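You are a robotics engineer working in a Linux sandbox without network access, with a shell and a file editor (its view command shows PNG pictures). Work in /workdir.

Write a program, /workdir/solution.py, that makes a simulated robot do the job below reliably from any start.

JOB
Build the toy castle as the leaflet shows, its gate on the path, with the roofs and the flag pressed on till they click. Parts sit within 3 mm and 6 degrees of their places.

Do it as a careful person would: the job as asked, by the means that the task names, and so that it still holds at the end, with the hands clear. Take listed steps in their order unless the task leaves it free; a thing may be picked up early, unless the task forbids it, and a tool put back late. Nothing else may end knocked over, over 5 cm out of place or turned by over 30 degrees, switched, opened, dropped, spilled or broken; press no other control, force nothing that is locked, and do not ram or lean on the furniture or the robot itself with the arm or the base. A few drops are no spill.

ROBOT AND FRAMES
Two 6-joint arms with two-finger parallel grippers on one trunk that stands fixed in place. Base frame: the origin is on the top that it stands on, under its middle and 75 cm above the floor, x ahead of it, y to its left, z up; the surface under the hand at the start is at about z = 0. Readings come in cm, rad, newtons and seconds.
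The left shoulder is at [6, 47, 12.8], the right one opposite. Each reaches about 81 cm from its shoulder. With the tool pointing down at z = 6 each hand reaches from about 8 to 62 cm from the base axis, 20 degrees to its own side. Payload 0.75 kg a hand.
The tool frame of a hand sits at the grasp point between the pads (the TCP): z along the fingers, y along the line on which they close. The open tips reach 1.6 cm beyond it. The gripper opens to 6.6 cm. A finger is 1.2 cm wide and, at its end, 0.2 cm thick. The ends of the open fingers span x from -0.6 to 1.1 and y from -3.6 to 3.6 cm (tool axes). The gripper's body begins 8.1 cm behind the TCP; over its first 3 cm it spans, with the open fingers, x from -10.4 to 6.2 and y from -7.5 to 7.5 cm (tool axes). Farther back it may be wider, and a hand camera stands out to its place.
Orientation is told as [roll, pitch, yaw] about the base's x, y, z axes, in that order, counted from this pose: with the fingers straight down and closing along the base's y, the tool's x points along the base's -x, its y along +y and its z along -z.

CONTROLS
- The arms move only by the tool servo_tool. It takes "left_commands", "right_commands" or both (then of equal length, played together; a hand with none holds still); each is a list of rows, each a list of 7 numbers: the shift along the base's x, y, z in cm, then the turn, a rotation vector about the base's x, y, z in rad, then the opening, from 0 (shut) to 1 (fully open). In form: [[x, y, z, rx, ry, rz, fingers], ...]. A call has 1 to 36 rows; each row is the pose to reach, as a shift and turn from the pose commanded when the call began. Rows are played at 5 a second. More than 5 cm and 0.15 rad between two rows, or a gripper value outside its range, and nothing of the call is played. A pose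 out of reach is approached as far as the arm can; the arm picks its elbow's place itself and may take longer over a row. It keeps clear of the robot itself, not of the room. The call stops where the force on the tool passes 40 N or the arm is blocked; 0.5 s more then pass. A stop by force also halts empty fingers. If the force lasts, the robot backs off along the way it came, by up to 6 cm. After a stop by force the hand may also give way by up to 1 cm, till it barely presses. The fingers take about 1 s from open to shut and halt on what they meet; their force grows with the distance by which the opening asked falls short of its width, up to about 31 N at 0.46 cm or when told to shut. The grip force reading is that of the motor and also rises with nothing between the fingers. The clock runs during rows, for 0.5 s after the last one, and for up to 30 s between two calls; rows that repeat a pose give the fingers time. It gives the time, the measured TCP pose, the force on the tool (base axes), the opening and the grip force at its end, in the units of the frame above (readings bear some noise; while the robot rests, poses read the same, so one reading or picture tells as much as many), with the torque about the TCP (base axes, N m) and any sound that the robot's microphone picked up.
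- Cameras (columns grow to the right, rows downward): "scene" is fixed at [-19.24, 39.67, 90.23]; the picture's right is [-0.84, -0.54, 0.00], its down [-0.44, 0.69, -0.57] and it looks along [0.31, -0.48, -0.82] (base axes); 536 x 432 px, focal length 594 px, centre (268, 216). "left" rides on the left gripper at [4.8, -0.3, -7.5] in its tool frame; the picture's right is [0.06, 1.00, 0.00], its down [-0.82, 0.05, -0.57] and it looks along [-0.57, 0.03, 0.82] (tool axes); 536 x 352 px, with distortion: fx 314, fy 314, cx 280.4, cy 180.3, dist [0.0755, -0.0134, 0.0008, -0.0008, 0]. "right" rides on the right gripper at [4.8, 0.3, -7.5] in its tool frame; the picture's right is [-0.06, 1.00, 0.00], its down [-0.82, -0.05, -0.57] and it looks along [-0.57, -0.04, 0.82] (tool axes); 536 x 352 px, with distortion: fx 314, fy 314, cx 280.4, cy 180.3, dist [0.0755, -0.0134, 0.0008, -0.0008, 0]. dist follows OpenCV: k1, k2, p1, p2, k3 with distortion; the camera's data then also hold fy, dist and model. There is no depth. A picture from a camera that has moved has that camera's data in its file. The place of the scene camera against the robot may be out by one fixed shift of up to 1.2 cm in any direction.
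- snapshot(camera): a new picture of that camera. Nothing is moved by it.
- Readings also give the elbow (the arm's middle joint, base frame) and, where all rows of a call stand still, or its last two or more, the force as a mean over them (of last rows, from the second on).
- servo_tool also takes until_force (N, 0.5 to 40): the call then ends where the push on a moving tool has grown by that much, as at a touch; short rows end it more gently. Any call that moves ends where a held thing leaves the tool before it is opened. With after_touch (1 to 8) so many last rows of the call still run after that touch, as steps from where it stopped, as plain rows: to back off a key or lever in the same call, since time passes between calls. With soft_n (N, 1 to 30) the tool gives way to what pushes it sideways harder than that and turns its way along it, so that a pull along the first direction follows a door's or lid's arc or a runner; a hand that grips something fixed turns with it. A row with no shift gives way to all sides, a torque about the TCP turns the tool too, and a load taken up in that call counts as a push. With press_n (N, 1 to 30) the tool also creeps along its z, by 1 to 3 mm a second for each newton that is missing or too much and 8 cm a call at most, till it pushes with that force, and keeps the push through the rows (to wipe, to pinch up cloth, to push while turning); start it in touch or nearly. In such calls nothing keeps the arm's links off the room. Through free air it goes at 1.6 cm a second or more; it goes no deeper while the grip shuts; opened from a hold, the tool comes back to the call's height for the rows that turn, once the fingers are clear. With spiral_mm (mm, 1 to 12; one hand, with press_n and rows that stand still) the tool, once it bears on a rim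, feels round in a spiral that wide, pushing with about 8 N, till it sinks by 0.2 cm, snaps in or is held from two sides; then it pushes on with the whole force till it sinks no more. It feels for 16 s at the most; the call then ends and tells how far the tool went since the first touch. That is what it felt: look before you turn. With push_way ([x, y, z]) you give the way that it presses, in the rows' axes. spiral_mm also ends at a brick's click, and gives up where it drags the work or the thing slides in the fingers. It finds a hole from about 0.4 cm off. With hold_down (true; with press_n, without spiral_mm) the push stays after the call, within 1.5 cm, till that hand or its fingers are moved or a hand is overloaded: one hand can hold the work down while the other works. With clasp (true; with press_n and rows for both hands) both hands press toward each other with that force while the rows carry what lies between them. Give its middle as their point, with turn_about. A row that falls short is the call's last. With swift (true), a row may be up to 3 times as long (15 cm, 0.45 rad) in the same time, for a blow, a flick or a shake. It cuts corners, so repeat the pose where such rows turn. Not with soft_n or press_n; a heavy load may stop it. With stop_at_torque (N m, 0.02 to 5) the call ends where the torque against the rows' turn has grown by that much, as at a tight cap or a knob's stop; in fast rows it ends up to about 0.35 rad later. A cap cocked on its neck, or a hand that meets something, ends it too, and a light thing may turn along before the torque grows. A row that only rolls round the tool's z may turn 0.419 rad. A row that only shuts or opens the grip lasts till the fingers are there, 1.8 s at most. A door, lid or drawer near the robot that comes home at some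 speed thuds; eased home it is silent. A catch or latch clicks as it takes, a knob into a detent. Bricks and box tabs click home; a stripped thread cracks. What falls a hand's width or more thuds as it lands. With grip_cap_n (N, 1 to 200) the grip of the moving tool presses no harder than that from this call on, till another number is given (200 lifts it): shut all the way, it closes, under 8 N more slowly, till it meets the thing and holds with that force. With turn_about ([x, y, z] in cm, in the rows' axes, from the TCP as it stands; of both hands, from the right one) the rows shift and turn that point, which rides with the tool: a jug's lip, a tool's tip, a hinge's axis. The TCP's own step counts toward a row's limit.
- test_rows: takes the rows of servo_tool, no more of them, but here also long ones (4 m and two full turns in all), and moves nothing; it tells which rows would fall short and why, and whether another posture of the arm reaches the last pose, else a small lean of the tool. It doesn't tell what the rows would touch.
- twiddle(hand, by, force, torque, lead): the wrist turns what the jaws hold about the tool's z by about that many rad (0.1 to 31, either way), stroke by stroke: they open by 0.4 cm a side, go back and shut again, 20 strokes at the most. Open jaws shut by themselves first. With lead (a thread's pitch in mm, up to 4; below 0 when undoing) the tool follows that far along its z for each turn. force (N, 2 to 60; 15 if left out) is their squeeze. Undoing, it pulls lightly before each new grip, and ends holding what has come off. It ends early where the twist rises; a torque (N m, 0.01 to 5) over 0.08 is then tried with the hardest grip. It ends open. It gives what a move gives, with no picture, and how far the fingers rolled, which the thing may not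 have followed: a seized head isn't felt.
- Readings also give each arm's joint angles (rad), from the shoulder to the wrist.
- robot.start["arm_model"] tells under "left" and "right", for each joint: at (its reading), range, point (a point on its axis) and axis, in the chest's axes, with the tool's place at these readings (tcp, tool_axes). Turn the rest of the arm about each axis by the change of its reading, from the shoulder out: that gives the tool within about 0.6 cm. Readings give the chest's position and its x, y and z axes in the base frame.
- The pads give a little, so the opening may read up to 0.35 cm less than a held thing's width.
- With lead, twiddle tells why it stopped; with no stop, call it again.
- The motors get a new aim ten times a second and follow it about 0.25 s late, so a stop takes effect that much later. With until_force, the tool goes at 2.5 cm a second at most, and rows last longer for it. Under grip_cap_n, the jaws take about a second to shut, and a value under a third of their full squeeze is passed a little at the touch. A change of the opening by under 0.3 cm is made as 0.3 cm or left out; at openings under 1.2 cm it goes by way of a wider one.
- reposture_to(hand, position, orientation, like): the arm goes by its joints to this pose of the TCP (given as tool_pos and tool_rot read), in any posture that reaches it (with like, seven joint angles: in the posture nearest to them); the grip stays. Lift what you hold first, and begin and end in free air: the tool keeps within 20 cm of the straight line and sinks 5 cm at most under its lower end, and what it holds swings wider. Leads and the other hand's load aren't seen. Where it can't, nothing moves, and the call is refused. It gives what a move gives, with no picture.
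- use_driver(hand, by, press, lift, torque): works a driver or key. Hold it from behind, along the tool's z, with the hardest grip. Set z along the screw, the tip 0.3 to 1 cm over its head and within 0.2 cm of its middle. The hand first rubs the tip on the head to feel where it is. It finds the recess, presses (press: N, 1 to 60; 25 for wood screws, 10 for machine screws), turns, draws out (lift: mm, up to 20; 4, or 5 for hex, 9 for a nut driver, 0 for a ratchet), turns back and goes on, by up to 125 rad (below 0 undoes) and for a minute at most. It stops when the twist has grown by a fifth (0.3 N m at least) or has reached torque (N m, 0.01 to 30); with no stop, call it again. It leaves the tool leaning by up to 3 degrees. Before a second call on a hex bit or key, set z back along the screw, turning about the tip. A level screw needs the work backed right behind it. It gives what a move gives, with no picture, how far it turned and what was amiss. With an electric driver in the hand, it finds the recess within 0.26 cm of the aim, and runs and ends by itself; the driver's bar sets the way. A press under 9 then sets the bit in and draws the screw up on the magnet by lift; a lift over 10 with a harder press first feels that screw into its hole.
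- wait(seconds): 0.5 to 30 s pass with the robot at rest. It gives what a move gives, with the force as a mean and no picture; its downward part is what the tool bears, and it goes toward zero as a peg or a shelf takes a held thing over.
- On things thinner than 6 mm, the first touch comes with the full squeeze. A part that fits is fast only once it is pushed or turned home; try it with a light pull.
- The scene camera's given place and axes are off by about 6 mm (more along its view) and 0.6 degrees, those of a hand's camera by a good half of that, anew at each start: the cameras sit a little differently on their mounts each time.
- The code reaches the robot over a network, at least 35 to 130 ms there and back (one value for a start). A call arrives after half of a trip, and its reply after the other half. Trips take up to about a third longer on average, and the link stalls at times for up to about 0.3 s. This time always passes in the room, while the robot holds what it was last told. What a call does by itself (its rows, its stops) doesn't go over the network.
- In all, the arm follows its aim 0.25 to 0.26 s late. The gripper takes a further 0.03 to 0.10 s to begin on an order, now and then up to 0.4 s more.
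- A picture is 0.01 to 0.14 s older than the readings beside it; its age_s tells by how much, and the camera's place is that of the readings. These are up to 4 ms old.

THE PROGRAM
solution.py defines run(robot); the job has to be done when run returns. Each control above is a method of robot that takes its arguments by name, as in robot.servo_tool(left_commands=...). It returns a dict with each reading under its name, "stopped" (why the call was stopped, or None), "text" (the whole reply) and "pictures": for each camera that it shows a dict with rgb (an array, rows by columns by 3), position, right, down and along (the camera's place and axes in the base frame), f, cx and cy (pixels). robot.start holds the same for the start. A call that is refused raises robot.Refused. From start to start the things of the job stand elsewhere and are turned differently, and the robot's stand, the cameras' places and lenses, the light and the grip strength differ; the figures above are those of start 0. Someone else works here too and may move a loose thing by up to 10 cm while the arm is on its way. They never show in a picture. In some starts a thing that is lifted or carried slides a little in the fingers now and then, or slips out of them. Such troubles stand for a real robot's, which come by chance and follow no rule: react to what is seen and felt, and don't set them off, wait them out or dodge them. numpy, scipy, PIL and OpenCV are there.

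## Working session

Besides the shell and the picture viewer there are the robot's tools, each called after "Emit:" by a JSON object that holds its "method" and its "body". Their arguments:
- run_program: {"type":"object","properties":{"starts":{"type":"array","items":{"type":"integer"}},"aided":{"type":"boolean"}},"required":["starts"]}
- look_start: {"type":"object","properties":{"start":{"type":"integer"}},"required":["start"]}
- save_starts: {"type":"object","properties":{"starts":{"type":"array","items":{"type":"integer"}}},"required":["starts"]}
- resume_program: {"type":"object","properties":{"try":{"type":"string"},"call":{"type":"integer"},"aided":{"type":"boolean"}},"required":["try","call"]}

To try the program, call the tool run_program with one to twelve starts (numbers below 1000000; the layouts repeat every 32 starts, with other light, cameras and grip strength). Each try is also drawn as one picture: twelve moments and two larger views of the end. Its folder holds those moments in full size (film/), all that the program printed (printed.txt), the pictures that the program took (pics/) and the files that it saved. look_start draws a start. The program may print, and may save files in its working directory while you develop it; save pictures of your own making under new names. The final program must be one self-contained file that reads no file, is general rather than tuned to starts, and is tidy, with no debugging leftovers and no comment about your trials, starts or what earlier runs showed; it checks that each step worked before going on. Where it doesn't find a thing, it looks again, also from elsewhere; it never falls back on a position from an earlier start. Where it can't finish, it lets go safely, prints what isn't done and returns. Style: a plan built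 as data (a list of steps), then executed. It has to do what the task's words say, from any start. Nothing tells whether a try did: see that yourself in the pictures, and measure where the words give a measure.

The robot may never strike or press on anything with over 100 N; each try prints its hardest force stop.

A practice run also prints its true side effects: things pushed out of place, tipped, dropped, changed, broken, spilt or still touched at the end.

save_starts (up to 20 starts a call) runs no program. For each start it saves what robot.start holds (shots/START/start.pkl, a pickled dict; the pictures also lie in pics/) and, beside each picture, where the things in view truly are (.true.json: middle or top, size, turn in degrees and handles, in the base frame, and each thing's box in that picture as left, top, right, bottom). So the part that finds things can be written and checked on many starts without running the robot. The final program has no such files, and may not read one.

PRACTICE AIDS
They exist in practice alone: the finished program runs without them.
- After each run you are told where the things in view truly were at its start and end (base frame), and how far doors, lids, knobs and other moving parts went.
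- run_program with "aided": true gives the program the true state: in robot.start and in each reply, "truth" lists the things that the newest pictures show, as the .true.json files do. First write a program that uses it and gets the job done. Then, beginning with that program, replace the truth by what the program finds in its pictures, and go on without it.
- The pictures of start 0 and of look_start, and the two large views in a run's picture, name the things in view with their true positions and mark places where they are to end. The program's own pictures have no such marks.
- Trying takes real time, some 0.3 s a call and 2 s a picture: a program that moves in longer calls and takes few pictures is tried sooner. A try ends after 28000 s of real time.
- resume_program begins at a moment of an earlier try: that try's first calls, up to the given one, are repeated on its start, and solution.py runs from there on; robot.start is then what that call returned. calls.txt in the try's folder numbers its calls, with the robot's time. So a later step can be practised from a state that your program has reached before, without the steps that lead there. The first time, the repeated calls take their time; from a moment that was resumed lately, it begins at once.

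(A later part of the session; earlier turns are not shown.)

```bash
cd /workdir; cat src/80_builder.py
```

```text
# ---------------------------------------------------------------- building

PLACES = {"base": np.eye(4), **{step.name: step.place for step in PLAN}}
LOOKOUTS = ((4, 10), (3, 12), (2, 8), (4, 14), (0, 10), (0, 14), (0, 7), (0, BACK))
SEEN = 0.4
PLAIN = {"tan": 0.63, "grey": 0.55, "yellow": 0.55}


def in_grip(part):
    """How well a part's pose in the fingers is known."""
    spread = np.linalg.inv(trust((0.3, 0.06, 0.3), (0.025, 0.1, 0.025), part.local))
    spread[5, 5] += 0.1 * part.kind.rolls
    return np.linalg.inv(spread)


def rolled(part):
    """The poses into which a part may have rolled about its own axis."""
    return [part.pose @ placed(yaw=angle) for angle in np.arange(-6, 7) * 0.15] if part.kind.rolls else [part.pose]


def refind(views, thing, things, poses, shifts, weigh, count=3):
    """Lays a thing on its edges, from where it is thought to be and from so many poses that suit its colour."""
    middle, starts = pose(thing.shape.solid.middle), []
    for _, T in seek(views, thing.shape, poses, shifts, [other for other in things if other is not thing], 0.06, count):
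        if len(starts) < count and all(np.any(np.greater(gap(T @ middle, S @ middle), (0.5, 0.14))) for S in starts):
            starts.append(T)
    fit_from([{thing: T} for T in starts], views, [thing], lambda: {thing: weigh(thing)}, things, WIDE_FIT[1:])


def follow_slip(views, part, things):
    """Finds a held part anew if it has slid or turned between the fingers."""
    hand = part.parent.pose
    poses = [turned_about(T, apply(hand, PAD + Z), angle * hand[:3, 1]) for T in rolled(part) for angle in np.arange(-7, 8) * 0.08]
    refind(views, part, things, poses, lattice(1.6, 0.12) @ hand[:3, [0, 2, 1]].T, in_grip, 6)
    if edge_share(views, [part], things) < 0.75:
        aside = [{part: part.pose @ pose(by * X)} for by in (-1.7, -0.85, 0.85, 1.7)]
        fit_from(aside, views, [part], lambda: {part: in_grip(part)}, things, WIDE_FIT)


class Builder:
    """Takes the parts and sets them in."""

    def __init__(self, finder):
        self.finder, self.room = finder, finder.room
        self.built, self.fast, self.flawed = {"base": self.room.base}, [], []
        self.failed_grips, self.scene = [], self.room.base.pose[:3, 3]

    def open_steps(self):
        return [step for step in PLAN if step.name not in self.built]

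    def seat(self, step):
        """Where a part has to go, as the parts that take it in stand now."""
        nominal = self.room.base.pose @ step.place
        spots = np.array([spot + height * Z for _, spot, height in step.guides])
        found = np.array([apply(inv(nominal) @ self.built[name].pose @ inv(PLACES[name]) @ step.place, spot)
                          for (name, _, _), spot in zip(step.guides, spots)])
        a, b = (points[:, :2] - points[:, :2].mean(axis=0) for points in (spots, found))
        turn = placed(yaw=np.arctan2((a[:, 0] * b[:, 1] - a[:, 1] * b[:, 0]).sum(), (a * b).sum() + 1e-6))
        return nominal @ shifted(turn, (found - apply(turn, spots)).mean(axis=0) * (1, 1, 0))

    # -- taking

    def spot(self, arm, part, views, reach):
        """Finds a part, and the things next to it, as they stand to this arm's hand."""
        room, giver, before, local = self.room, self.room.other(arm), part.pose, part.local
        views.insert(0, room.look(arm))
        if giver.held is part:
            (_, T), = seek(views[:1], part.shape, [before], lattice(reach, 0.12) @ views[0].camera.pose[:3, :3].T, [], 0.06)
            loose = {giver.hand: trust(0.4, 0.02)}
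            fit_from([{giver.hand: T @ inv(local)}], views[:1], [part], lambda: loose, room.things, WIDE_FIT)
            follow_slip([views[0], views[-1]], part, room.things)
            fit([(views[0], part), (views[-1], part)], {**loose, part: in_grip(part)}, room.things)
        else:
            for thing in room.things:
                near = thing.shape.bulk.distance(apply(inv(thing.pose), before[None, :3, 3]))[0] < 9 and reach > 1
                if thing is part.parent or near and thing.parent is None and thing.kind not in (LEAFLET, part.kind):
                    refind(views[:1], thing, room.things, [thing.pose], lattice(reach, 0.2),
                           lambda one: resting(one, 0.2, 0.1, 0.005))
            tilt = 0.05 if part.kind is FLAG else 0.02
            refind(views[:1], part, room.things, [part.pose], lattice(reach, 0.12), lambda one: resting(one, 0.3, 0.2, tilt))
        found = edge_share(views[:1], [part], room.things)
        SHOW("spot", views[:1], [part], room, round(found, 2), round(merit(views[:1], part, room.things), 2), six(inv(before) @ part.pose))  #DEV
        if found < 0.7 * SEEN or part.parent is None and found < 0.7 and merit(views[:1], part, room.things) < FAIR:
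            part.local = local
            raise Trouble(f"the {part.kind.name} is not where it was")

    def face(self, arm, part, tool):
        """Goes to where the hand has a part in view, some way back from its grip."""
        room = self.room
        if arm.opening < 1:
            arm.jaws(WIDEST)
        poses = np.array([part.pose @ tool @ pose((aside, 0, -back)) for aside, back in LOOKOUTS])
        obstacles = room.obstacles(arm, alone=not room.other(arm).held)
        for margin in (MARGIN, 0.3):
            q, good = room.usable(arm, poses, obstacles, margin)
            if good.any():
                return room.travel(arm, q[good][0])
        raise Trouble(f"no way to look at the {part.kind.name}")

    def grip(self, arm, part, k, tool):
        """Closes in on a part, looking twice on the way, and shuts the fingers on it; tells whether squarely."""
        grips, giver = part.kind.grips, self.room.other(arm)
        askew = gap(tool, grips.tools[k])[1]
        span, squarely = grips.span(k, askew), grips.squaring[k] or askew < 0.01
        turning = inv(tool) @ grips.tools[k] if squarely else np.eye(4)
        self.face(arm, part, tool)
        views = [self.room.look(giver)] if giver.held is part else []
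        self.spot(arm, part, views, 1.5)
        if part.parent is None:
            there = part.pose @ tool
            turn_right(views, part, self.room.things, 15)
            if gap(there, part.pose @ tool)[1] > 0.1: print("   turned otherwise")  #DEV
            tool = inv(part.pose) @ there
        way_out = backed(part.pose @ tool, BACK + 0.5)
        try:
            arm.slide(shifted(backed(part.pose @ tool, BACK), 0.3 * Z), 3.0)
            arm.slide(shifted(backed(part.pose @ tool, 3.0), 0.3 * Z))
            self.spot(arm, part, views, 0.8)
            there = part.pose @ tool
            arm.jaws(span)
            arm.advance(shifted(there, 0.3 * Z), grips.spots[k], 0.6, there[:3, 2], within=0.2)
            if not arm.advance(there, grips.spots[k], 0.2, within=0.1, firm=5):
                arm.slide(shifted(arm.hand.pose, 0.08 * Z))
            off = inv(there) @ arm.hand.pose
            if np.linalg.norm(off[:3, 3]) > 0.7:
                raise Trouble(f"the fingers do not get round the {part.kind.name}")
            arm.jaws(0.0)
            print("   gripped", arm.width, grips.widths[k], six(off), arm.reply[arm.side + "_grasp_force"])  #DEV
            if not max(grips.widths[k] - 0.4, 0.06) < arm.width < grips.widths[k] + 0.3 + 2.5 * askew * (not squarely):
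                raise Trouble(f"the grip on the {part.kind.name} failed")
        except Trouble:
            arm.jaws(max(span, arm.width + 0.5))
            arm.slide(way_out)
            raise
        arm.held, arm.held_width = part, arm.width
        part.parent, part.local = arm.hand, inv(tool @ turning @ pose(off[:3, 3] * (1, 0, 1)))
        return squarely

    def check_hold(self, arm):
        if arm.lost_hold():
            raise Trouble(f"the {arm.held.kind.name} slipped out of the fingers")

    def take(self, steps):
        """Picks up the part for that one of these steps which is easiest."""
        room, best = self.room, (np.inf,)
        for step, part in ((step, part) for step in steps for part in room.all_of(step.kind)):
            if best[0] > 5 and part not in self.built.values():
                shunned = [(arm, k) for kind, arm, k in self.failed_grips if kind is part.kind]
                best = min(best, (*Choice(room, part, step, self.seat(step)).pick(shunned), step, part), key=lambda entry: entry[0])
        if best[0] == np.inf:
            raise Trouble(f"there is no part for the {steps[0].name}, or no grip leads to its place")
        cost, arm, k, tool, step, part = best
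        print("=====", step.name, "pick", arm.side, round(cost, 1), six(tool))  #DEV
        if not self.pick_up(arm, part, k, tool):
            self.put_down(arm)
            raise Trouble(f"the {part.kind.name} has to be gripped anew, squarely")
        return arm, step

    def pick_up(self, arm, part, k, tool):
        """Grips a part and lifts it; tells whether it is held squarely."""
        self.scene = part.pose[:3, 3]
        self.room.park(self.room.other(arm))
        try:
            squarely = self.grip(arm, part, k, tool)
        except Trouble:
            self.failed_grips.append((part.kind, arm, k))
            self.room.forget(part)
            raise
        self.lift(arm)
        return squarely

    @contextmanager
    def foreseeing(self, step):
        """Lets the room look as it will at the latest when this step's turn comes."""
        room, things = self.room, self.room.things
        before = [other for other in self.open_steps() if other.number <= step.number and other is not step]
        gone = {other.kind for other in before if other.number < step.number}
        room.things = [thing for thing in things if thing.kind not in gone or thing in self.built.values()]
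        room.things += [Thing(other.kind, other.place, room.base) for other in before]
        try:
            yield
        finally:
            room.things = things

    def clear_site(self, number):
        """Moves the parts of later steps away that could hardly be picked up any more when the castle has grown."""
        room = self.room
        for step in {step.kind: step for step in self.open_steps() if step.number > number}.values():
            for part in room.all_of(step.kind):
                if part.parent is None and gap(part.pose, room.base.pose)[0] < 28:
                    with self.foreseeing(step):
                        later = min(picks(room, arm, part)[0].min() for arm in room.arms)
                    if later > 5:
                        starts = [(arm, *picks(room, arm, part)) for arm in room.arms]
                        arm, costs, tools = min(starts, key=lambda start: start[1].min())
                        if costs.min() < later - 2:
                            print("===== clearing", part.kind.name, arm.side, costs.min(), later)  #DEV
                            self.pick_up(arm, part, costs.argmin(), tools[costs.argmin()])
                            self.put_down(arm)

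    def lift(self, arm):
        """Lifts the held part straight up, by 3 cm or until it is free of what is round it."""
        heights = np.arange(3, 13.0)
        poses = np.array([shifted(arm.held.pose, height * Z) for height in heights])
        free = clearance([(arm.held.shape.cloud, poses)], self.room.obstacles(arm, alone=True), 0.6) >= 0.6
        arm.slide(shifted(arm.hand.pose, heights[free.argmax()] * Z))
        self.check_hold(arm)

    def pass_on(self, giver, k, T):
        """Hands the part over to the other hand."""
        room, taker, part = self.room, self.room.other(giver), giver.held
        room.travel(giver, giver.joints(T @ inv(part.local)))
        self.check_hold(giver)
        self.grip(taker, part, k, part.kind.grips.tools[k])
        self.let_go(giver)
        self.check_hold(taker)
        return taker

    def let_go(self, arm):
        arm.held, arm.clicked = None, False
        arm.send([arm.idle_aim()])
        arm.jaws(arm.width + 1.3)
        arm.slide(backed(arm.hand.pose, BACK))

    def put_down(self, arm):
        """Lays the held part on a free spot of the table, from which it is easy to take to its seat."""
        room, part = self.room, arm.held
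        places = resting_places(room, arm, part)[:24]
        if not places:
            raise Trouble(f"there is no place to lay the {part.kind.name} down")
        step = next(step for step in self.open_steps() if step.kind is part.kind)
        with self.foreseeing(step):
            choice = Choice(room, part, step, room.base.pose @ step.place)
            _, T = min(places, key=lambda place: place[0] + min(choice.outlook(place[1]), 30))
        print("  put down", six(T))  #DEV
        self.scene, tool = T[:3, 3], T @ inv(part.local)
        room.travel(arm, arm.joints(shifted(tool, 3 * Z)))
        self.check_hold(arm)
        arm.advance(shifted(tool, -1.5 * Z), PAD, 0.4, firm=4)
        part.put(T)
        self.let_go(arm)

    # -- setting in

    def lookout(self, arm, step):
        """Takes the other hand to where it sees best how the held part stands to its guides."""
        room, part, other = self.room, arm.held, self.room.other(arm)
        guides = [self.built[name] for name, _, _ in step.guides]
        spots = [apply(self.seat(step), spot + height * Z) for _, spot, height in step.guides]
        known = {**{guide: trust(0.05, 0.01) for guide in guides}, part: 16 * in_grip(part), room.base: trust(0.08, 0.002)}
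        rows = np.vstack([(motion(part, point, list(known)) - motion(guide, point, list(known))) * [[1], [1], [0.3]]
                          for guide, point in zip(guides, spots)])
        if other.opening < 1:
            other.jaws(WIDEST)
        for near, far, lean in ((16, 27, 1.2), (20, 38, 1.4), (25, 50, 1.5)):
            poses = room.gazes(other, np.mean(spots, axis=0), near, far, lean, 900)
            for q in room.best_gazes(other, poses, list(known), known, rows)[:3]:
                path = room.route(other, q)
                if path is not None and other.follow(path):
                    return
        raise Trouble("no place to watch from")

    def watch(self, arm, step):
        """Finds, with both cameras, how the held part stands to the parts that take it in; tells whether surely."""
        room, part, castle = self.room, arm.held, list(self.built.values())
        guides = [guide for guide in {self.built[name] for name, _, _ in step.guides} if guide is not room.base]
        views = [room.look(room.other(arm)), room.look(arm)]
        before = inv(self.seat(step)) @ part.pose  #DEV
        loose = {room.base: trust(0.3, 0.008), views[0].hand: trust(0.3, 0.01)}
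        fit(list(itertools.product(views, castle)), loose, room.things, WIDE_FIT)
        follow_slip(views, part, room.things)
        planes = (np.eye(3), views[0].camera.pose[:3, :3])
        seen = [seek(views[:1], part.shape, [part.pose], lattice(1.8, 0.12) @ plane.T, castle, 0.06)[0][1] for plane in planes]
        starts = [{node: part.pose @ inv(T) @ node.pose for node in loose} for T in seen if gap(T, part.pose)[0] > 0.2]
        fit_from(starts, views, castle + [part], lambda: loose, room.things, WIDE_FIT)
        loose.update({guide: trust((0.06, 0.06, 0.03), (0.004, 0.004, 0.03)) for guide in guides})
        fit(list(itertools.product(views, castle + [part])), {**loose, part: in_grip(part)}, room.things)
        if part.shape.marks.size:
            turn_right(views, part, room.things, 25)
        shares = [edge_share(views, some, room.things) for some in ([part], castle, guides or castle)]
        SHOW("watch", views, [part] + castle, room, np.round(shares, 2), six(inv(self.seat(step)) @ part.pose @ inv(before)))  #DEV
        return min(shares) > SEEN and shares[0] > PLAIN.get(part.shape.colour, SEEN)

    def set_in(self, arm, step, twin, short):
        """Lowers the held part into its place; short tells how far it is to slide down by itself.

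        Tells whether it did so; it does not if the part has slid far in the fingers.
        """
        room, part, planned = self.room, arm.held, arm.held.local
        rims = sorted({height for _, _, height in step.guides}, reverse=True)

        def tool_at(height):
            return shifted(self.seat(step) @ twin, aside + height * Z) @ inv(part.local)

        def spot_at(rim):
            spots = [spot for _, spot, height in step.guides if height == rim]
            return apply(part.local @ inv(twin), np.mean(spots, axis=0))

        def height():
            return arm.short_of(tool_at(0), spot_at(rims[-1]))[0]

        def enter(rim):
            """A plate that catches on a rim turns in the fingers, which is seen but hardly felt."""
            arm.advance(tool_at(rim + 0.6), spot_at(rim), 0.5)
            before = part.local
            entered = arm.advance(tool_at(max(rim - 0.55, 0.45)), spot_at(rim), 0.12, within=0.06, firm=10)
            if entered and step.slides and not self.watch(arm, step):
                return False
            return entered and not np.any(np.greater(gap(inv(before), inv(part.local)), (0.4, 0.05)))

        def sink():
            arm.advance(tool_at(short + 0.3), spot_at(rims[-1]), 0.6)
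            if not short:
                arm.advance(tool_at(-1.5), spot_at(rims[-1]), 0.2, firm=6)
            print("   sunk", round(height() - short, 2), arm.clicked)  #DEV
            return height() < short + 0.45

        self.scene, arm.clicked, aside = self.seat(step)[:3, 3], False, np.zeros(3)
        room.travel(arm, arm.joints(tool_at(rims[0] + 2.6)))
        for attempt in range(7):
            self.check_hold(arm)
            if attempt % 2 == 0:
                self.lookout(arm, step)
            if not self.watch(arm, step):
                raise Trouble(f"the {step.name} and its place are not seen as expected")
            if np.any(np.greater(gap(inv(planned), inv(part.local)), (0.6, 0.12))):
                return False
            arm.slide(tool_at(rims[0] + 1.2))
            if all(enter(rim) for rim in rims) and sink() or arm.clicked:
                break
            print("   blocked at", round(height(), 2))  #DEV
            self.check_hold(arm)
            arm.send([arm.idle_aim()])
            arm.slide(shifted(arm.hand.pose, (rims[0] + 1.8 - height()) * Z))
            aside = 0.07 * (attempt % 2) * unit(room.random.normal(size=3) * (1, 1, 0))
        else:
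            raise Trouble(f"the {step.name} does not go in")
        self.check_hold(arm)
        self.built[step.name], arm.held = part, None
        grip, spot = tool_at(0), spot_at(rims[-1])
        part.put(self.seat(step), room.base)
        if step.clicks and (arm.press(spot) or part.kind is not FLAG and self.press_slopes(arm, grip)):
            self.fast.append(step.name)
        self.let_go(arm)
        self.inspect(step, [room.look(room.other(arm)), room.look(arm)])
        return True

    def press_slopes(self, arm, grip):
        """Presses a roof home with the fingertips on two of its slopes, starting from the grip on its rim."""
        arm.send([arm.idle_aim()])
        arm.jaws(WIDEST)
        arm.slide(shifted(grip, 3.2 * Z))
        arm.jaws(3.4)
        arm.advance(grip, PAD + TIP * Z, 0.2, within=0.1, firm=5)
        clicked = arm.press(PAD + TIP * Z, 33.0)
        arm.slide(shifted(arm.hand.pose, 0.5 * Z))
        return clicked

    def misplaced(self, steps, views):
        """Measures how the parts of these steps sit, and gives the steps whose parts are out of place."""
        if not views:
            raise Trouble("there is no place to look at the castle from")
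        room, pairs = self.room, list(itertools.product(views, self.built.values()))
        hands = {view.hand: trust(0.3, 0.01) for view in views}
        parts, wrong = [self.built[step.name] for step in steps], []
        fit(pairs, hands, room.things, WIDE_FIT)
        for part in parts:
            if part.kind.rolls:
                refind(views, part, room.things, rolled(part), lattice(0.2, 0.1), lambda one: trust(0.1, (0.02, 0.02, 0.3)))
        fit(pairs, {**hands, **{part: trust(0.3, 0.05) for part in parts}}, room.things, WIDE_FIT[1:])
        for step, part in zip(steps, parts):
            middle = pose(part.shape.solid.middle)
            shift, turn = gap(step.place @ middle, part.local @ middle)
            SHOW("seated", views if len(steps) == 1 else views[:0], [part, room.base], room, step.name, round(edge_share(views, [part], room.things), 2), round(shift, 2), six(inv(step.place) @ part.local))  #DEV
            if shift > 0.28 or turn > 5 * DEG or edge_share(views, [part], room.things) < SEEN:
                wrong.append(step)
        return wrong

    def look_round(self, steps):
        return self.finder.look_round(np.array([apply(self.seat(step), step.kind.shape.solid.middle) for step in steps]))

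    def inspect(self, step, views):
        """Checks a part that has been set in; if it is out of place or has not clicked, it is to be set in again."""
        room, part, wrong = self.room, self.built[step.name], False
        if step.name not in self.fast:
            if self.misplaced([step], views):
                views = self.look_round([step])
                wrong = self.misplaced([step], views)
            if wrong or step.clicks:
                del self.built[step.name]
                if wrong and edge_share(views, [part], room.things) < SEEN:
                    room.forget(part)
                raise Trouble(f"the {step.name} does not sit right")

    def look_over(self):
        """Looks the whole castle over, and notes the parts that seem out of place at a second look, too."""
        doubtful = self.misplaced(PLAN, self.look_round(PLAN))
        self.flawed = doubtful and self.misplaced(doubtful, self.look_round(doubtful))

    def bring(self, arm, step):
        """Brings the held part to its place, by way of the other hand or of the table if that is easier."""
        part = arm.held
        for _ in range(5):
            grip, seat = inv(part.local), self.seat(step)
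            (cost,), (way,) = puts(self.room, arm, part, step, seat, grip[None], np.array([arm.width]))
            if cost > HANDOVER_COST + 2:
                choice = Choice(self.room, part, step, seat)
                further, k, T = choice.pass_on(arm, grip, arm.width, False)
                if min(cost, further) == np.inf:
                    further, k, T = choice.pass_on(arm, grip, arm.width, True)
                if further < cost:
                    print("  handover", round(further, 1), six(part.kind.grips.tools[k]), six(T))  #DEV
                    arm = self.pass_on(arm, k, T)
                    continue
            print("  put", round(cost, 1), way and way[1])  #DEV
            if way is None:
                break
            if self.set_in(arm, step, *way):
                return
        self.put_down(arm)
        raise Trouble(f"the {step.name} has to be gripped anew")

    def go_on(self):
        """Does one more step of the leaflet, or checks the whole castle; tells whether it is finished."""
        steps = self.open_steps()
        steps = [step for step in steps if step.number == steps[0].number]
        holder = next((arm for arm in self.room.arms if arm.held), None)
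        if holder:
            step = next((step for step in steps if step.kind is holder.held.kind), None)
            self.bring(holder, step) if step else self.put_down(holder)
        elif steps:
            self.clear_site(steps[0].number)
            self.bring(*self.take(steps))
        else:
            self.look_over()
        return not steps

    def recover(self, afresh):
        """Takes the hands up and looks at what has happened; afresh, a held part is laid down first."""
        room = self.room
        for arm in room.arms:
            if arm.held:
                arm.jaws(0.0)
            if arm.lost_hold():
                self.scene = arm.hand.pose[:3, 3]
                room.forget(arm.held)
                arm.held = None
            with suppress(Trouble):
                if arm.held:
                    self.put_down(arm) if afresh else self.lift(arm)
                else:
                    arm.jaws(WIDEST)
        self.finder.review(self.scene)
```

```bash
cd /workdir; cat src/00_head.py src/78_finder.py src/90_run.py
```

```text
"""Builds the toy castle of the leaflet with a two-armed robot.

Lengths are in cm and angles in rad. A pose is a 4 x 4 matrix.
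"""
import itertools
from contextlib import contextmanager, suppress
from dataclasses import dataclass, field
from functools import cached_property

import cv2
import numpy as np
from scipy.linalg import block_diag
from scipy.optimize import least_squares
from scipy.sparse.csgraph import dijkstra
from scipy.spatial import ConvexHull, cKDTree
from scipy.spatial.transform import Rotation

cv2.setNumThreads(1)
PI = np.pi
DEG = PI / 180
X, Y, Z = np.eye(3)


# ---------------------------------------------------------------- recognising things

WIDE_FIT = (6, 4, 3, 2, 1.4, 1, 0.7)
SURE, FAIR = 0.78, 0.55


def resting(thing, shift=0.5, lift=0.15, tilt=0.02):
    """How well the pose of a thing is known that rests on something level."""
    middle = apply(thing.pose, thing.shape.solid.middle)
    return trust((shift, shift, lift), (tilt, tilt, 0.15), shifted(thing.pose, -middle))


def merit(views, thing, things):
    """How well a thing's edges and colour agree with the views, from 0 to 1."""
    (cover, _), = seek(views, thing.shape, [thing.pose], np.zeros((1, 3)), [t for t in things if t is not thing], 0.1)
    hits, count = sum(view.agreement(thing, things) for view in views)
    return np.sqrt(cover * hits / (count + 10))


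def turn_right(views, thing, things, keep=0.0):
    """Of the turns in which the thing looks alike, gives it the one that agrees best; tells by what lead.

    The turn that it has starts with a lead of keep.
    """
    local, scores = thing.local, []
    for alike in thing.kind.alike:
        thing.local = local @ alike
        edges = sum(view.agreement(thing, things) for view in views) @ (1.0, -0.7)
        marks = sum(np.clip(view.darkness(thing, things) - 0.25, -0.2, 0.2).sum() for view in views)
        scores.append(edges + 25 * marks + keep * (not scores))
    thing.local = local @ thing.kind.alike[np.argmax(scores)]
    return np.diff(sorted([-np.inf] + scores))[-1]


@dataclass(order=True)
class Find:
    """A thing as it was recognised, with its merit and its lead over the turns that look alike."""
    merit: float = 0.0
    lead: float = np.inf
    thing: Thing = field(default=None, compare=False)


def settle(views, thing, things, spreads, blurs=WIDE_FIT, turning=True):
    """Lays a resting thing on the edges of the views."""
    pairs, hands = [(view, thing) for view in views], {view.hand: view.hand.local for view in views}
    loose, lead = {hand: trust(0.1, 0.003) for hand in hands}, np.inf
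    fit(pairs, {thing: resting(thing, *spreads), **loose}, things, blurs)
    if turning and len(thing.kind.alike) > 1:
        lead = turn_right(views, thing, things)
        fit(pairs, {thing: resting(thing, *spreads), **loose}, things, (2, 1))
    found = Find(merit(views, thing, things), lead, thing)
    for hand, local in hands.items():
        hand.local = local
    return found


def unsink(thing, things):
    """Lifts a thing that seems to have sunk a little into the table or a stand."""
    floors = [(TABLE, np.eye(4))] + [(t.shape.bulk, t.pose) for t in things if t.kind in (BASE, BOARD)]
    poses = np.array([shifted(thing.pose, height * Z) for height in np.arange(0, 0.55, 0.05)])
    thing.put(poses[np.argmax(clearance([(thing.shape.cloud, poses)], floors, 0.1) > -0.03)])


def recognise(views, kind, poses, step, things, free=(0.15, 0.02), turning=True):
    """The thing of this kind that suits the views best, sought up to ten steps away from these poses."""
    best = Find()
    for cover, T in seek(views, kind.shape, poses, lattice(10 * step, step), things, step / 2)[:3] if views else ():
        if cover > 0.3 and best.merit < 0.82:
            blurs = (10, 8) * (step > 0.5) + WIDE_FIT
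            best = max(best, settle(views, Thing(kind, T), things, (step + 0.3, *free), blurs, turning))
    return best


# ---------------------------------------------------------------- looking over the table

FLOORS = ("table", "brown", "green")
LOOSE_PARTS = [[BOARD], [TALL_TOWER, SHORT_TOWER, SHORT_TOWER], [RED_ROOF], [DARK_ROOF, DARK_ROOF],
               [WALL, WALL, GATE], [PORTCULLIS], [FLAG]]


def slab(height):
    return [(Solid([box(-80, 120, -120, 120, -5, height)]), np.eye(4))]


class Finder:
    """Looks over the table and finds the things on it."""

    def __init__(self, room):
        self.room, self.views = room, []

    # -- looking

    def look(self, arm, q):
        """Takes a picture at these joint angles, or from as near to them as the arm gets."""
        try:
            if not self.room.other(arm).held:
                self.room.park(self.room.other(arm))
            self.room.travel(arm, q)
        except Trouble as trouble:
            print("Looking from elsewhere:", trouble)
        self.views.append(self.room.look(arm))
        return self.views[-1]

    def screens(self):
        return [(thing.shape.bulk, thing.pose) for thing in self.room.things if thing.shape.hides]

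    def best_views(self, point, count=4):
        """The views that show this point of the table best."""
        scores = [view.coverage(point[None] * (1, 1, 0), self.screens(), 28)[0] for view in self.views]
        return [self.views[k] for k in np.argsort(scores)[::-1][:count] if scores[k] > max(0.004, 0.03 * max(scores))]

    def sweep(self, enough=0.4):
        """Looks where the table has been seen least; tells whether there was such a place."""
        points = self.room.floor(4.0)
        points, screens = points[self.room.usable_floor(points)], self.screens()
        points = points[np.all([solid.distance(apply(inv(T), points)) > 2 for solid, T in screens], axis=0)] if screens else points
        wishes = np.prod([np.ones(len(points))] + [1 - 0.8 * view.coverage(points, screens, 55) for view in self.views], axis=0)
        gaze = self.room.widest_gaze(points, wishes ** 2, 36, 50) if (wishes > enough).sum() > 8 else None
        if gaze:
            self.look(*gaze)
        return bool(gaze)

    def look_closer(self, point):
        gaze = self.room.widest_gaze(point[None], np.ones(1), 20, 30) or self.room.widest_gaze(point[None], np.ones(1), 30, 45)
        if gaze:
            self.look(*gaze)

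    def look_round(self, points):
        """Pictures of these points of the castle from three sides."""
        room, views = self.room, []
        middle = points.mean(axis=0)
        for bearing in yaw_of(room.base.pose) + np.array([-90, 30, 150]) * DEG:
            eyes = []
            for arm in room.arms:
                poses = room.gazes(arm, middle, 22, 34, 1.1, 400)
                q, good = room.usable(arm, poses, room.obstacles(arm, alone=True), MARGIN + 0.5)
                sides = unit((poses @ arm.eye)[:, :3, 3] - middle) @ (np.cos(bearing), np.sin(bearing), 0.6)
                eyes += [(sides[k] - np.abs(q[k] - arm.q).max() / 20, arm, q[k]) for k in np.flatnonzero(good & (np.abs(q[:, 3]) < 1.3))]
            if eyes:
                views.append(self.look(*max(eyes, key=lambda entry: entry[0])[1:]))
        return views

    # -- finding

    def lead(self, shape, duds=()):
        """The spot of the table at which the views agree best on a patch of a shape's colour that is not explained."""
        points = self.room.floor(0.5) + Z
        known = [(t.shape.solid, t.pose) for t in self.room.things if t.shape.colour == shape.colour]
        known += [(t.shape.bulk, t.pose) for t in self.room.things if t.kind is LEAFLET]
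        known += [(PATH, t.pose) for t in self.room.things if t.kind is BASE and shape.colour == "tan"]
        votes, voters = np.zeros((2, *points.shape[:2]))
        for view in self.views:
            unknown = view.valid & ~cv2.dilate(view.covered(known + view.screens), np.ones((11, 11), np.uint8))
            patches = cv2.medianBlur(view.tinted(shape.colour), 5) & unknown
            away = cv2.distanceTransform(1 - patches, cv2.DIST_L2, 3)
            seen = apply(inv(view.camera.pose), points)
            at = view.lens.indices(view.lens.project(seen))[::-1]
            weight = unknown[at] * (seen[..., 2] > 5) / (1 + (seen ** 2).sum(-1) / 1000)
            yes = away[at] * seen[..., 2] < 0.6 * view.lens.f
            no = ~yes & (view.tinted(*FLOORS)[at] > 0)
            votes, voters = votes + weight * (yes - 1.5 * no), voters + weight * (yes | no)
        votes = np.maximum(votes, 0) / (voters + 0.5) * self.room.usable_floor(points)
        votes = cv2.GaussianBlur(votes, (0, 0), shape.solid.radius * 0.7)
        for dud in duds:
            votes[np.linalg.norm(points - dud, axis=-1) < shape.solid.radius + 1] = 0
        return points.reshape(-1, 3)[votes.argmax()] * (1, 1, 0) if votes.max() > 0.04 else None

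    def identify(self, kinds, point):
        """The thing of one of these kinds that lies about this point of the table."""
        views, things, best = self.best_views(point), self.room.things, Find()
        step = 0.3 if kinds[0].shape.solid.radius < 8 else 0.6
        floors = [0.0] + [height for t in things for kind, height in ((BOARD, 0.9), (BASE, 1.33))
                          if t.kind is kind and step < 0.5 and t.shape.bulk.distance(apply(inv(t.pose), [point]))[0] < 3]
        for way, kind, height in itertools.product(range(3), dict.fromkeys(kinds), floors):
            if way < len(kind.rests) and best.merit < (0.82 if way else 1):
                poses = [shifted(T, point + height * Z) for T in kind.rests[way]]
                free = (0.6, 0.2) if len(floors) > 1 or kind is FLAG else (0.15, 0.02)
                best = max(best, recognise(views, kind, poses, step, things, free))
        return best

    def examine(self, point, guess):
        """Makes a guess about this point of the table, and again after closer looks while it is not sure."""
        found = guess()
        for looks in range(3):
            if found.merit > SURE - 0.07 * looks and found.lead > 20 and len(self.best_views(point)) > 1:
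                break
            self.look_closer(point)
            found = guess()
            if found.merit < 0.35:
                break
        NOTE(self, point, found)  #DEV
        if found.merit > FAIR:
            unsink(found.thing, self.room.things)
            self.room.things.append(found.thing)
            return found.thing
        return None

    def find_in_slots(self, kinds):
        """Finds the parts that stand in the board, and strikes them off the list."""
        for board, kind in itertools.product(self.room.all_of(BOARD), SLOTS):
            for T in board.pose @ np.array(SLOTS[kind]):
                taken = any(gap(thing.pose, T)[0] < 2 for thing in self.room.all_of(kind))
                if kind in kinds and not taken:
                    point = T[:3, 3] * (1, 1, 0)
                    if self.examine(point, lambda: recognise(self.best_views(point), kind, [T], 0.12, self.room.things,
                                                             (0.1, 0.03), False)):
                        kinds.remove(kind)
                        self.room.things[-1].put(self.room.things[-1].pose, board)

    def find(self, kinds):
        """Finds a thing for each of these kinds, which have one colour."""
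        kinds, duds = list(kinds), []
        self.find_in_slots(kinds)
        for _ in range(14):
            point = self.lead(kinds[0].shape, duds) if kinds else None
            if point is not None:
                def guess():
                    anew = self.lead(kinds[0].shape, duds)
                    near = anew is not None and np.linalg.norm(anew - point) < 7
                    return self.identify(kinds, anew if near else point)
                thing = self.examine(point, guess)
                if thing:
                    kinds.remove(thing.kind)
                else:
                    duds.append(point)
            elif not (kinds and self.sweep(0.1)):
                break

    def find_missing(self):
        for kinds in LOOSE_PARTS:
            missing = list(kinds)
            for thing in self.room.things:
                if thing.kind in missing:
                    missing.remove(thing.kind)
            if missing:
                self.find(missing)

    def review(self, point):
        """Looks anew about this point, where something has changed, and finds again whatever has moved."""
        room, self.views = self.room, []
        for arm in room.arms:
            if not arm.held:
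                room.rise(arm, slab(11))
        room.unseen = slab(11)
        try:
            for spread, near, far in ((12, 36, 48), (8, 28, 40)):
                points = point * (1, 1, 0) + lattice(spread, spread / 3)
                gaze = room.widest_gaze(points, np.ones(len(points)), near, far)
                if gaze:
                    self.look(*gaze)
            for thing in sorted(room.things, key=lambda thing: len(thing.lineage())):
                if thing.parent in [None] + room.all_of(BOARD) and thing in room.things and thing.kind is not LEAFLET:
                    self.confirm(thing)
            self.find_missing()
        finally:
            room.unseen = []

    def confirm(self, thing):
        """Forgets a part that is not where it was, and follows the base or the board if it has moved."""
        room = self.room
        views = [view for view in self.views if view.agreement(thing, room.things)[1] > 40]
        if views and thing.kind in (BASE, BOARD):
            self.follow_stand(thing, views)
        elif views and seek(views, thing.shape, [thing.pose], lattice(1.2, 0.3), room.but(thing), 0.2)[0][0] < 0.45:
            print("  forget", thing.kind.name, seek(views, thing.shape, [thing.pose], lattice(1.2, 0.3), room.but(thing), 0.2)[0][0])  #DEV
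            room.forget(thing)

    def follow_stand(self, stand, views):
        """Finds the base or the board again, with what stands on it."""
        room, before, things = self.room, stand.pose, self.room.things
        group = [thing for thing in things if stand in thing.lineage()]

        def refit(found):
            starts = [{stand: placed(*T[:2, 3], 0, yaw_of(before) + wrap(yaw_of(T) - yaw_of(before), 2 * PI / len(stand.kind.alike)))}
                      for T in (one.thing.pose for one in found if one.thing)]
            fit_from(starts, views, group, lambda: {stand: resting(stand, 0.6, 0.05, 0.002)}, things, WIDE_FIT)
            print("  stand", stand.kind.name, round(edge_share(views, group, things), 2), six(inv(before) @ stand.pose))  #DEV
            return edge_share(views, group, things) > 0.5

        if not refit([recognise(views, stand.kind, [before], 0.2, room.but(stand), turning=False)]):
            self.look_closer(before[:3, 3] * (1, 1, 0))
            room.forget(stand)
            spot, views = self.lead(stand.shape), self.views
            found = [] if spot is None else [self.identify([stand.kind], spot)]
            if refit(found) or stand.kind is BASE:
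                room.things = things

    # -- the first survey

    def glance(self, arm):
        """A look over the middle of the table, which also tells the table's colour."""
        points = self.room.floor(2.0)
        points = points[self.room.usable_floor(points) & (points[..., 0] < 38)]
        wishes = 1 / (1 + (np.linalg.norm(points - (25, 0, 0), axis=1) / 12) ** 4)
        gaze = self.room.widest_gaze(points, wishes, 42, 55, [arm])
        if gaze is None:
            raise Trouble("no place to look over the table from")
        view = self.look(*gaze)
        arm.white = np.median(view.lens.pick(view.smooth, view.pixels(points[view.unhidden(points, [])])), axis=0) + 1
        return view

    def find_base(self):
        room = self.room
        for arm in room.arms * 3:
            view = self.glance(arm)
            self.views = [view]
            point = self.lead(BASE.shape)
            if point is not None and not room.things:
                poses = [shifted(T, point) for T in BASE.rests[0]]
                found = recognise([view], BASE, poses, 0.6, [], (2.0, 0.1))
                NOTE(self, point, found)  #DEV
                room.things = [found.thing] if found.merit > FAIR + 0.1 else []
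            if room.things and all(one.white is not None for one in room.arms):
                room.base, self.views = room.things[0], []
                return
        raise Trouble("the base is nowhere to be seen")

    def calibrate_on_base(self, sightings, near, far, count):
        """Takes each arm through postures in which it sees the base, and calibrates it by them."""
        room, base = self.room, self.room.base
        for arm in room.arms:
            wanted = count + sum(s.arm is arm for s in sightings)
            for q in itertools.chain(*(room.telling_postures(arm, base.pose[:3, 3], near, far, count) for _ in range(2))):
                if sum(s.arm is arm for s in sightings) < wanted:
                    view = self.look(arm, q)
                    poses = [base.pose @ placed(yaw=yaw) for yaw in np.arange(-2, 3) * 0.07]
                    seen = Thing(BASE, seek([view], BASE.shape, poses, lattice(10, 0.6), [], 0.3)[0][1])
                    weight = fit([(view, seen)], {seen: trust(2, 0.1)}, (), (10, 8) + WIDE_FIT)
                    print("   sighting", arm.side, round(merit([view], seen, ()), 2), six(inv(base.pose) @ seen.pose))  #DEV
                    if merit([view], seen, ()) > FAIR + 0.1:
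                        sightings.append(Sighting(arm, view.q, inv(view.camera.pose) @ seen.pose, weight))
                        misfits = calibrate(room.arms, base, sightings)
            if sum(s.arm is arm for s in sightings) < wanted - 1:
                raise Trouble(f"the {arm.side} camera does not find the base")
        print("   misfits", misfits.round(1))  #DEV
        for view in self.views:
            view.renew()

    def find_leaflet(self):
        for _ in range(5):
            poses = [[placed(55, y, 0, yaw - PI / 2) for yaw in np.arange(-5, 6) * 0.08] for y in (-24, -8, 8, 24)]
            found = max(recognise(self.views, LEAFLET, some, 1.3, []) for some in poses)
            if found.merit > FAIR:
                found = recognise(self.views, LEAFLET, [found.thing.pose], 0.6, [])
                NOTE(self, found.thing.pose[:3, 3], found)  #DEV
                self.room.things.append(found.thing)
                return True
            self.sweep(0.0)
        return False

    def find_edges(self):
        """Finds how far the table has been seen to reach."""
        xs, ys = np.arange(20.0, 85), np.arange(-85.0, 85)
        points = np.stack(np.broadcast_arrays(xs[:, None], ys, 0.0), axis=-1).reshape(-1, 3)
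        votes = sum(view.unhidden(points, self.screens()) * (
            view.lens.pick(view.tinted("table") & ~view.tinted("grey", "black"), view.pixels(points)) - 0.5)
            for view in self.views).reshape(len(xs), len(ys))
        rows, columns = np.sign(votes[:, np.abs(ys) < 54]).sum(1) > 8, np.sign(votes[xs < 58]).sum(0) > 4
        self.room.bound(xs[(xs > 59) & ~rows].min(initial=80) - 1.5, ys[(ys < -57) & ~columns].max(initial=-80) + 1.5,
                        ys[(ys > 54) & ~columns].min(initial=80) - 1)

    def survey(self):
        """Calibrates the arms and finds all things, keeping the hands above whatever has not been seen yet."""
        room, sightings = self.room, []
        for arm in room.arms:
            arm.jaws(WIDEST)
            if arm.hand.pose[2, 3] < 27:
                arm.follow([arm.q - (0, 0.3, 0, 0, 0, 0)])
        room.things, room.unseen = [], slab(27)
        self.find_base()
        self.calibrate_on_base(sightings, 40, 50, 3)
        if not self.find_leaflet():
            raise Trouble("the leaflet is nowhere to be seen")
        room.unseen = slab(11)
        self.calibrate_on_base(sightings, 24, 32, 5)
        turn_right(self.views, room.base, room.things)
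        for _ in range(6):
            self.find_edges()
            if not self.sweep():
                break
        self.find_missing()
        room.unseen = []
        return True


def attempt(robot, action, *arguments):
    """Gives what the action gives, or None if it runs into trouble."""
    try:
        return action(*arguments)
    except (Trouble, robot.Refused) as trouble:
        print("Setback:", trouble)
        return None


def build(robot, builder):
    """Works through the plan; after each setback it looks again and goes on from what it finds."""
    setbacks, most_built = 0, 0
    while setbacks < 9:
        KEEP(builder)  #DEV
        finished = attempt(robot, builder.go_on)
        if finished:
            return
        if len(builder.built) > most_built:
            setbacks, most_built = 0, len(builder.built)
        if finished is None:
            setbacks += 1
            attempt(robot, builder.recover, setbacks % 4 == 0)


def run(robot):
    room = Room(robot)
    finder, done = Finder(room), []
    if attempt(robot, finder.survey) or attempt(robot, finder.survey):
        builder = Builder(finder)
        build(robot, builder)
        done = [step for step in PLAN if step.name in builder.built and step not in builder.flawed]
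        for arm in room.arms:
            if arm.held:
                attempt(robot, builder.put_down, arm)
    for arm in room.arms:
        attempt(robot, room.park, arm)
    missing = [step.name for step in PLAN if step not in done]
    print("Not done: " + ", ".join(missing) if missing else "The castle is built.")
```

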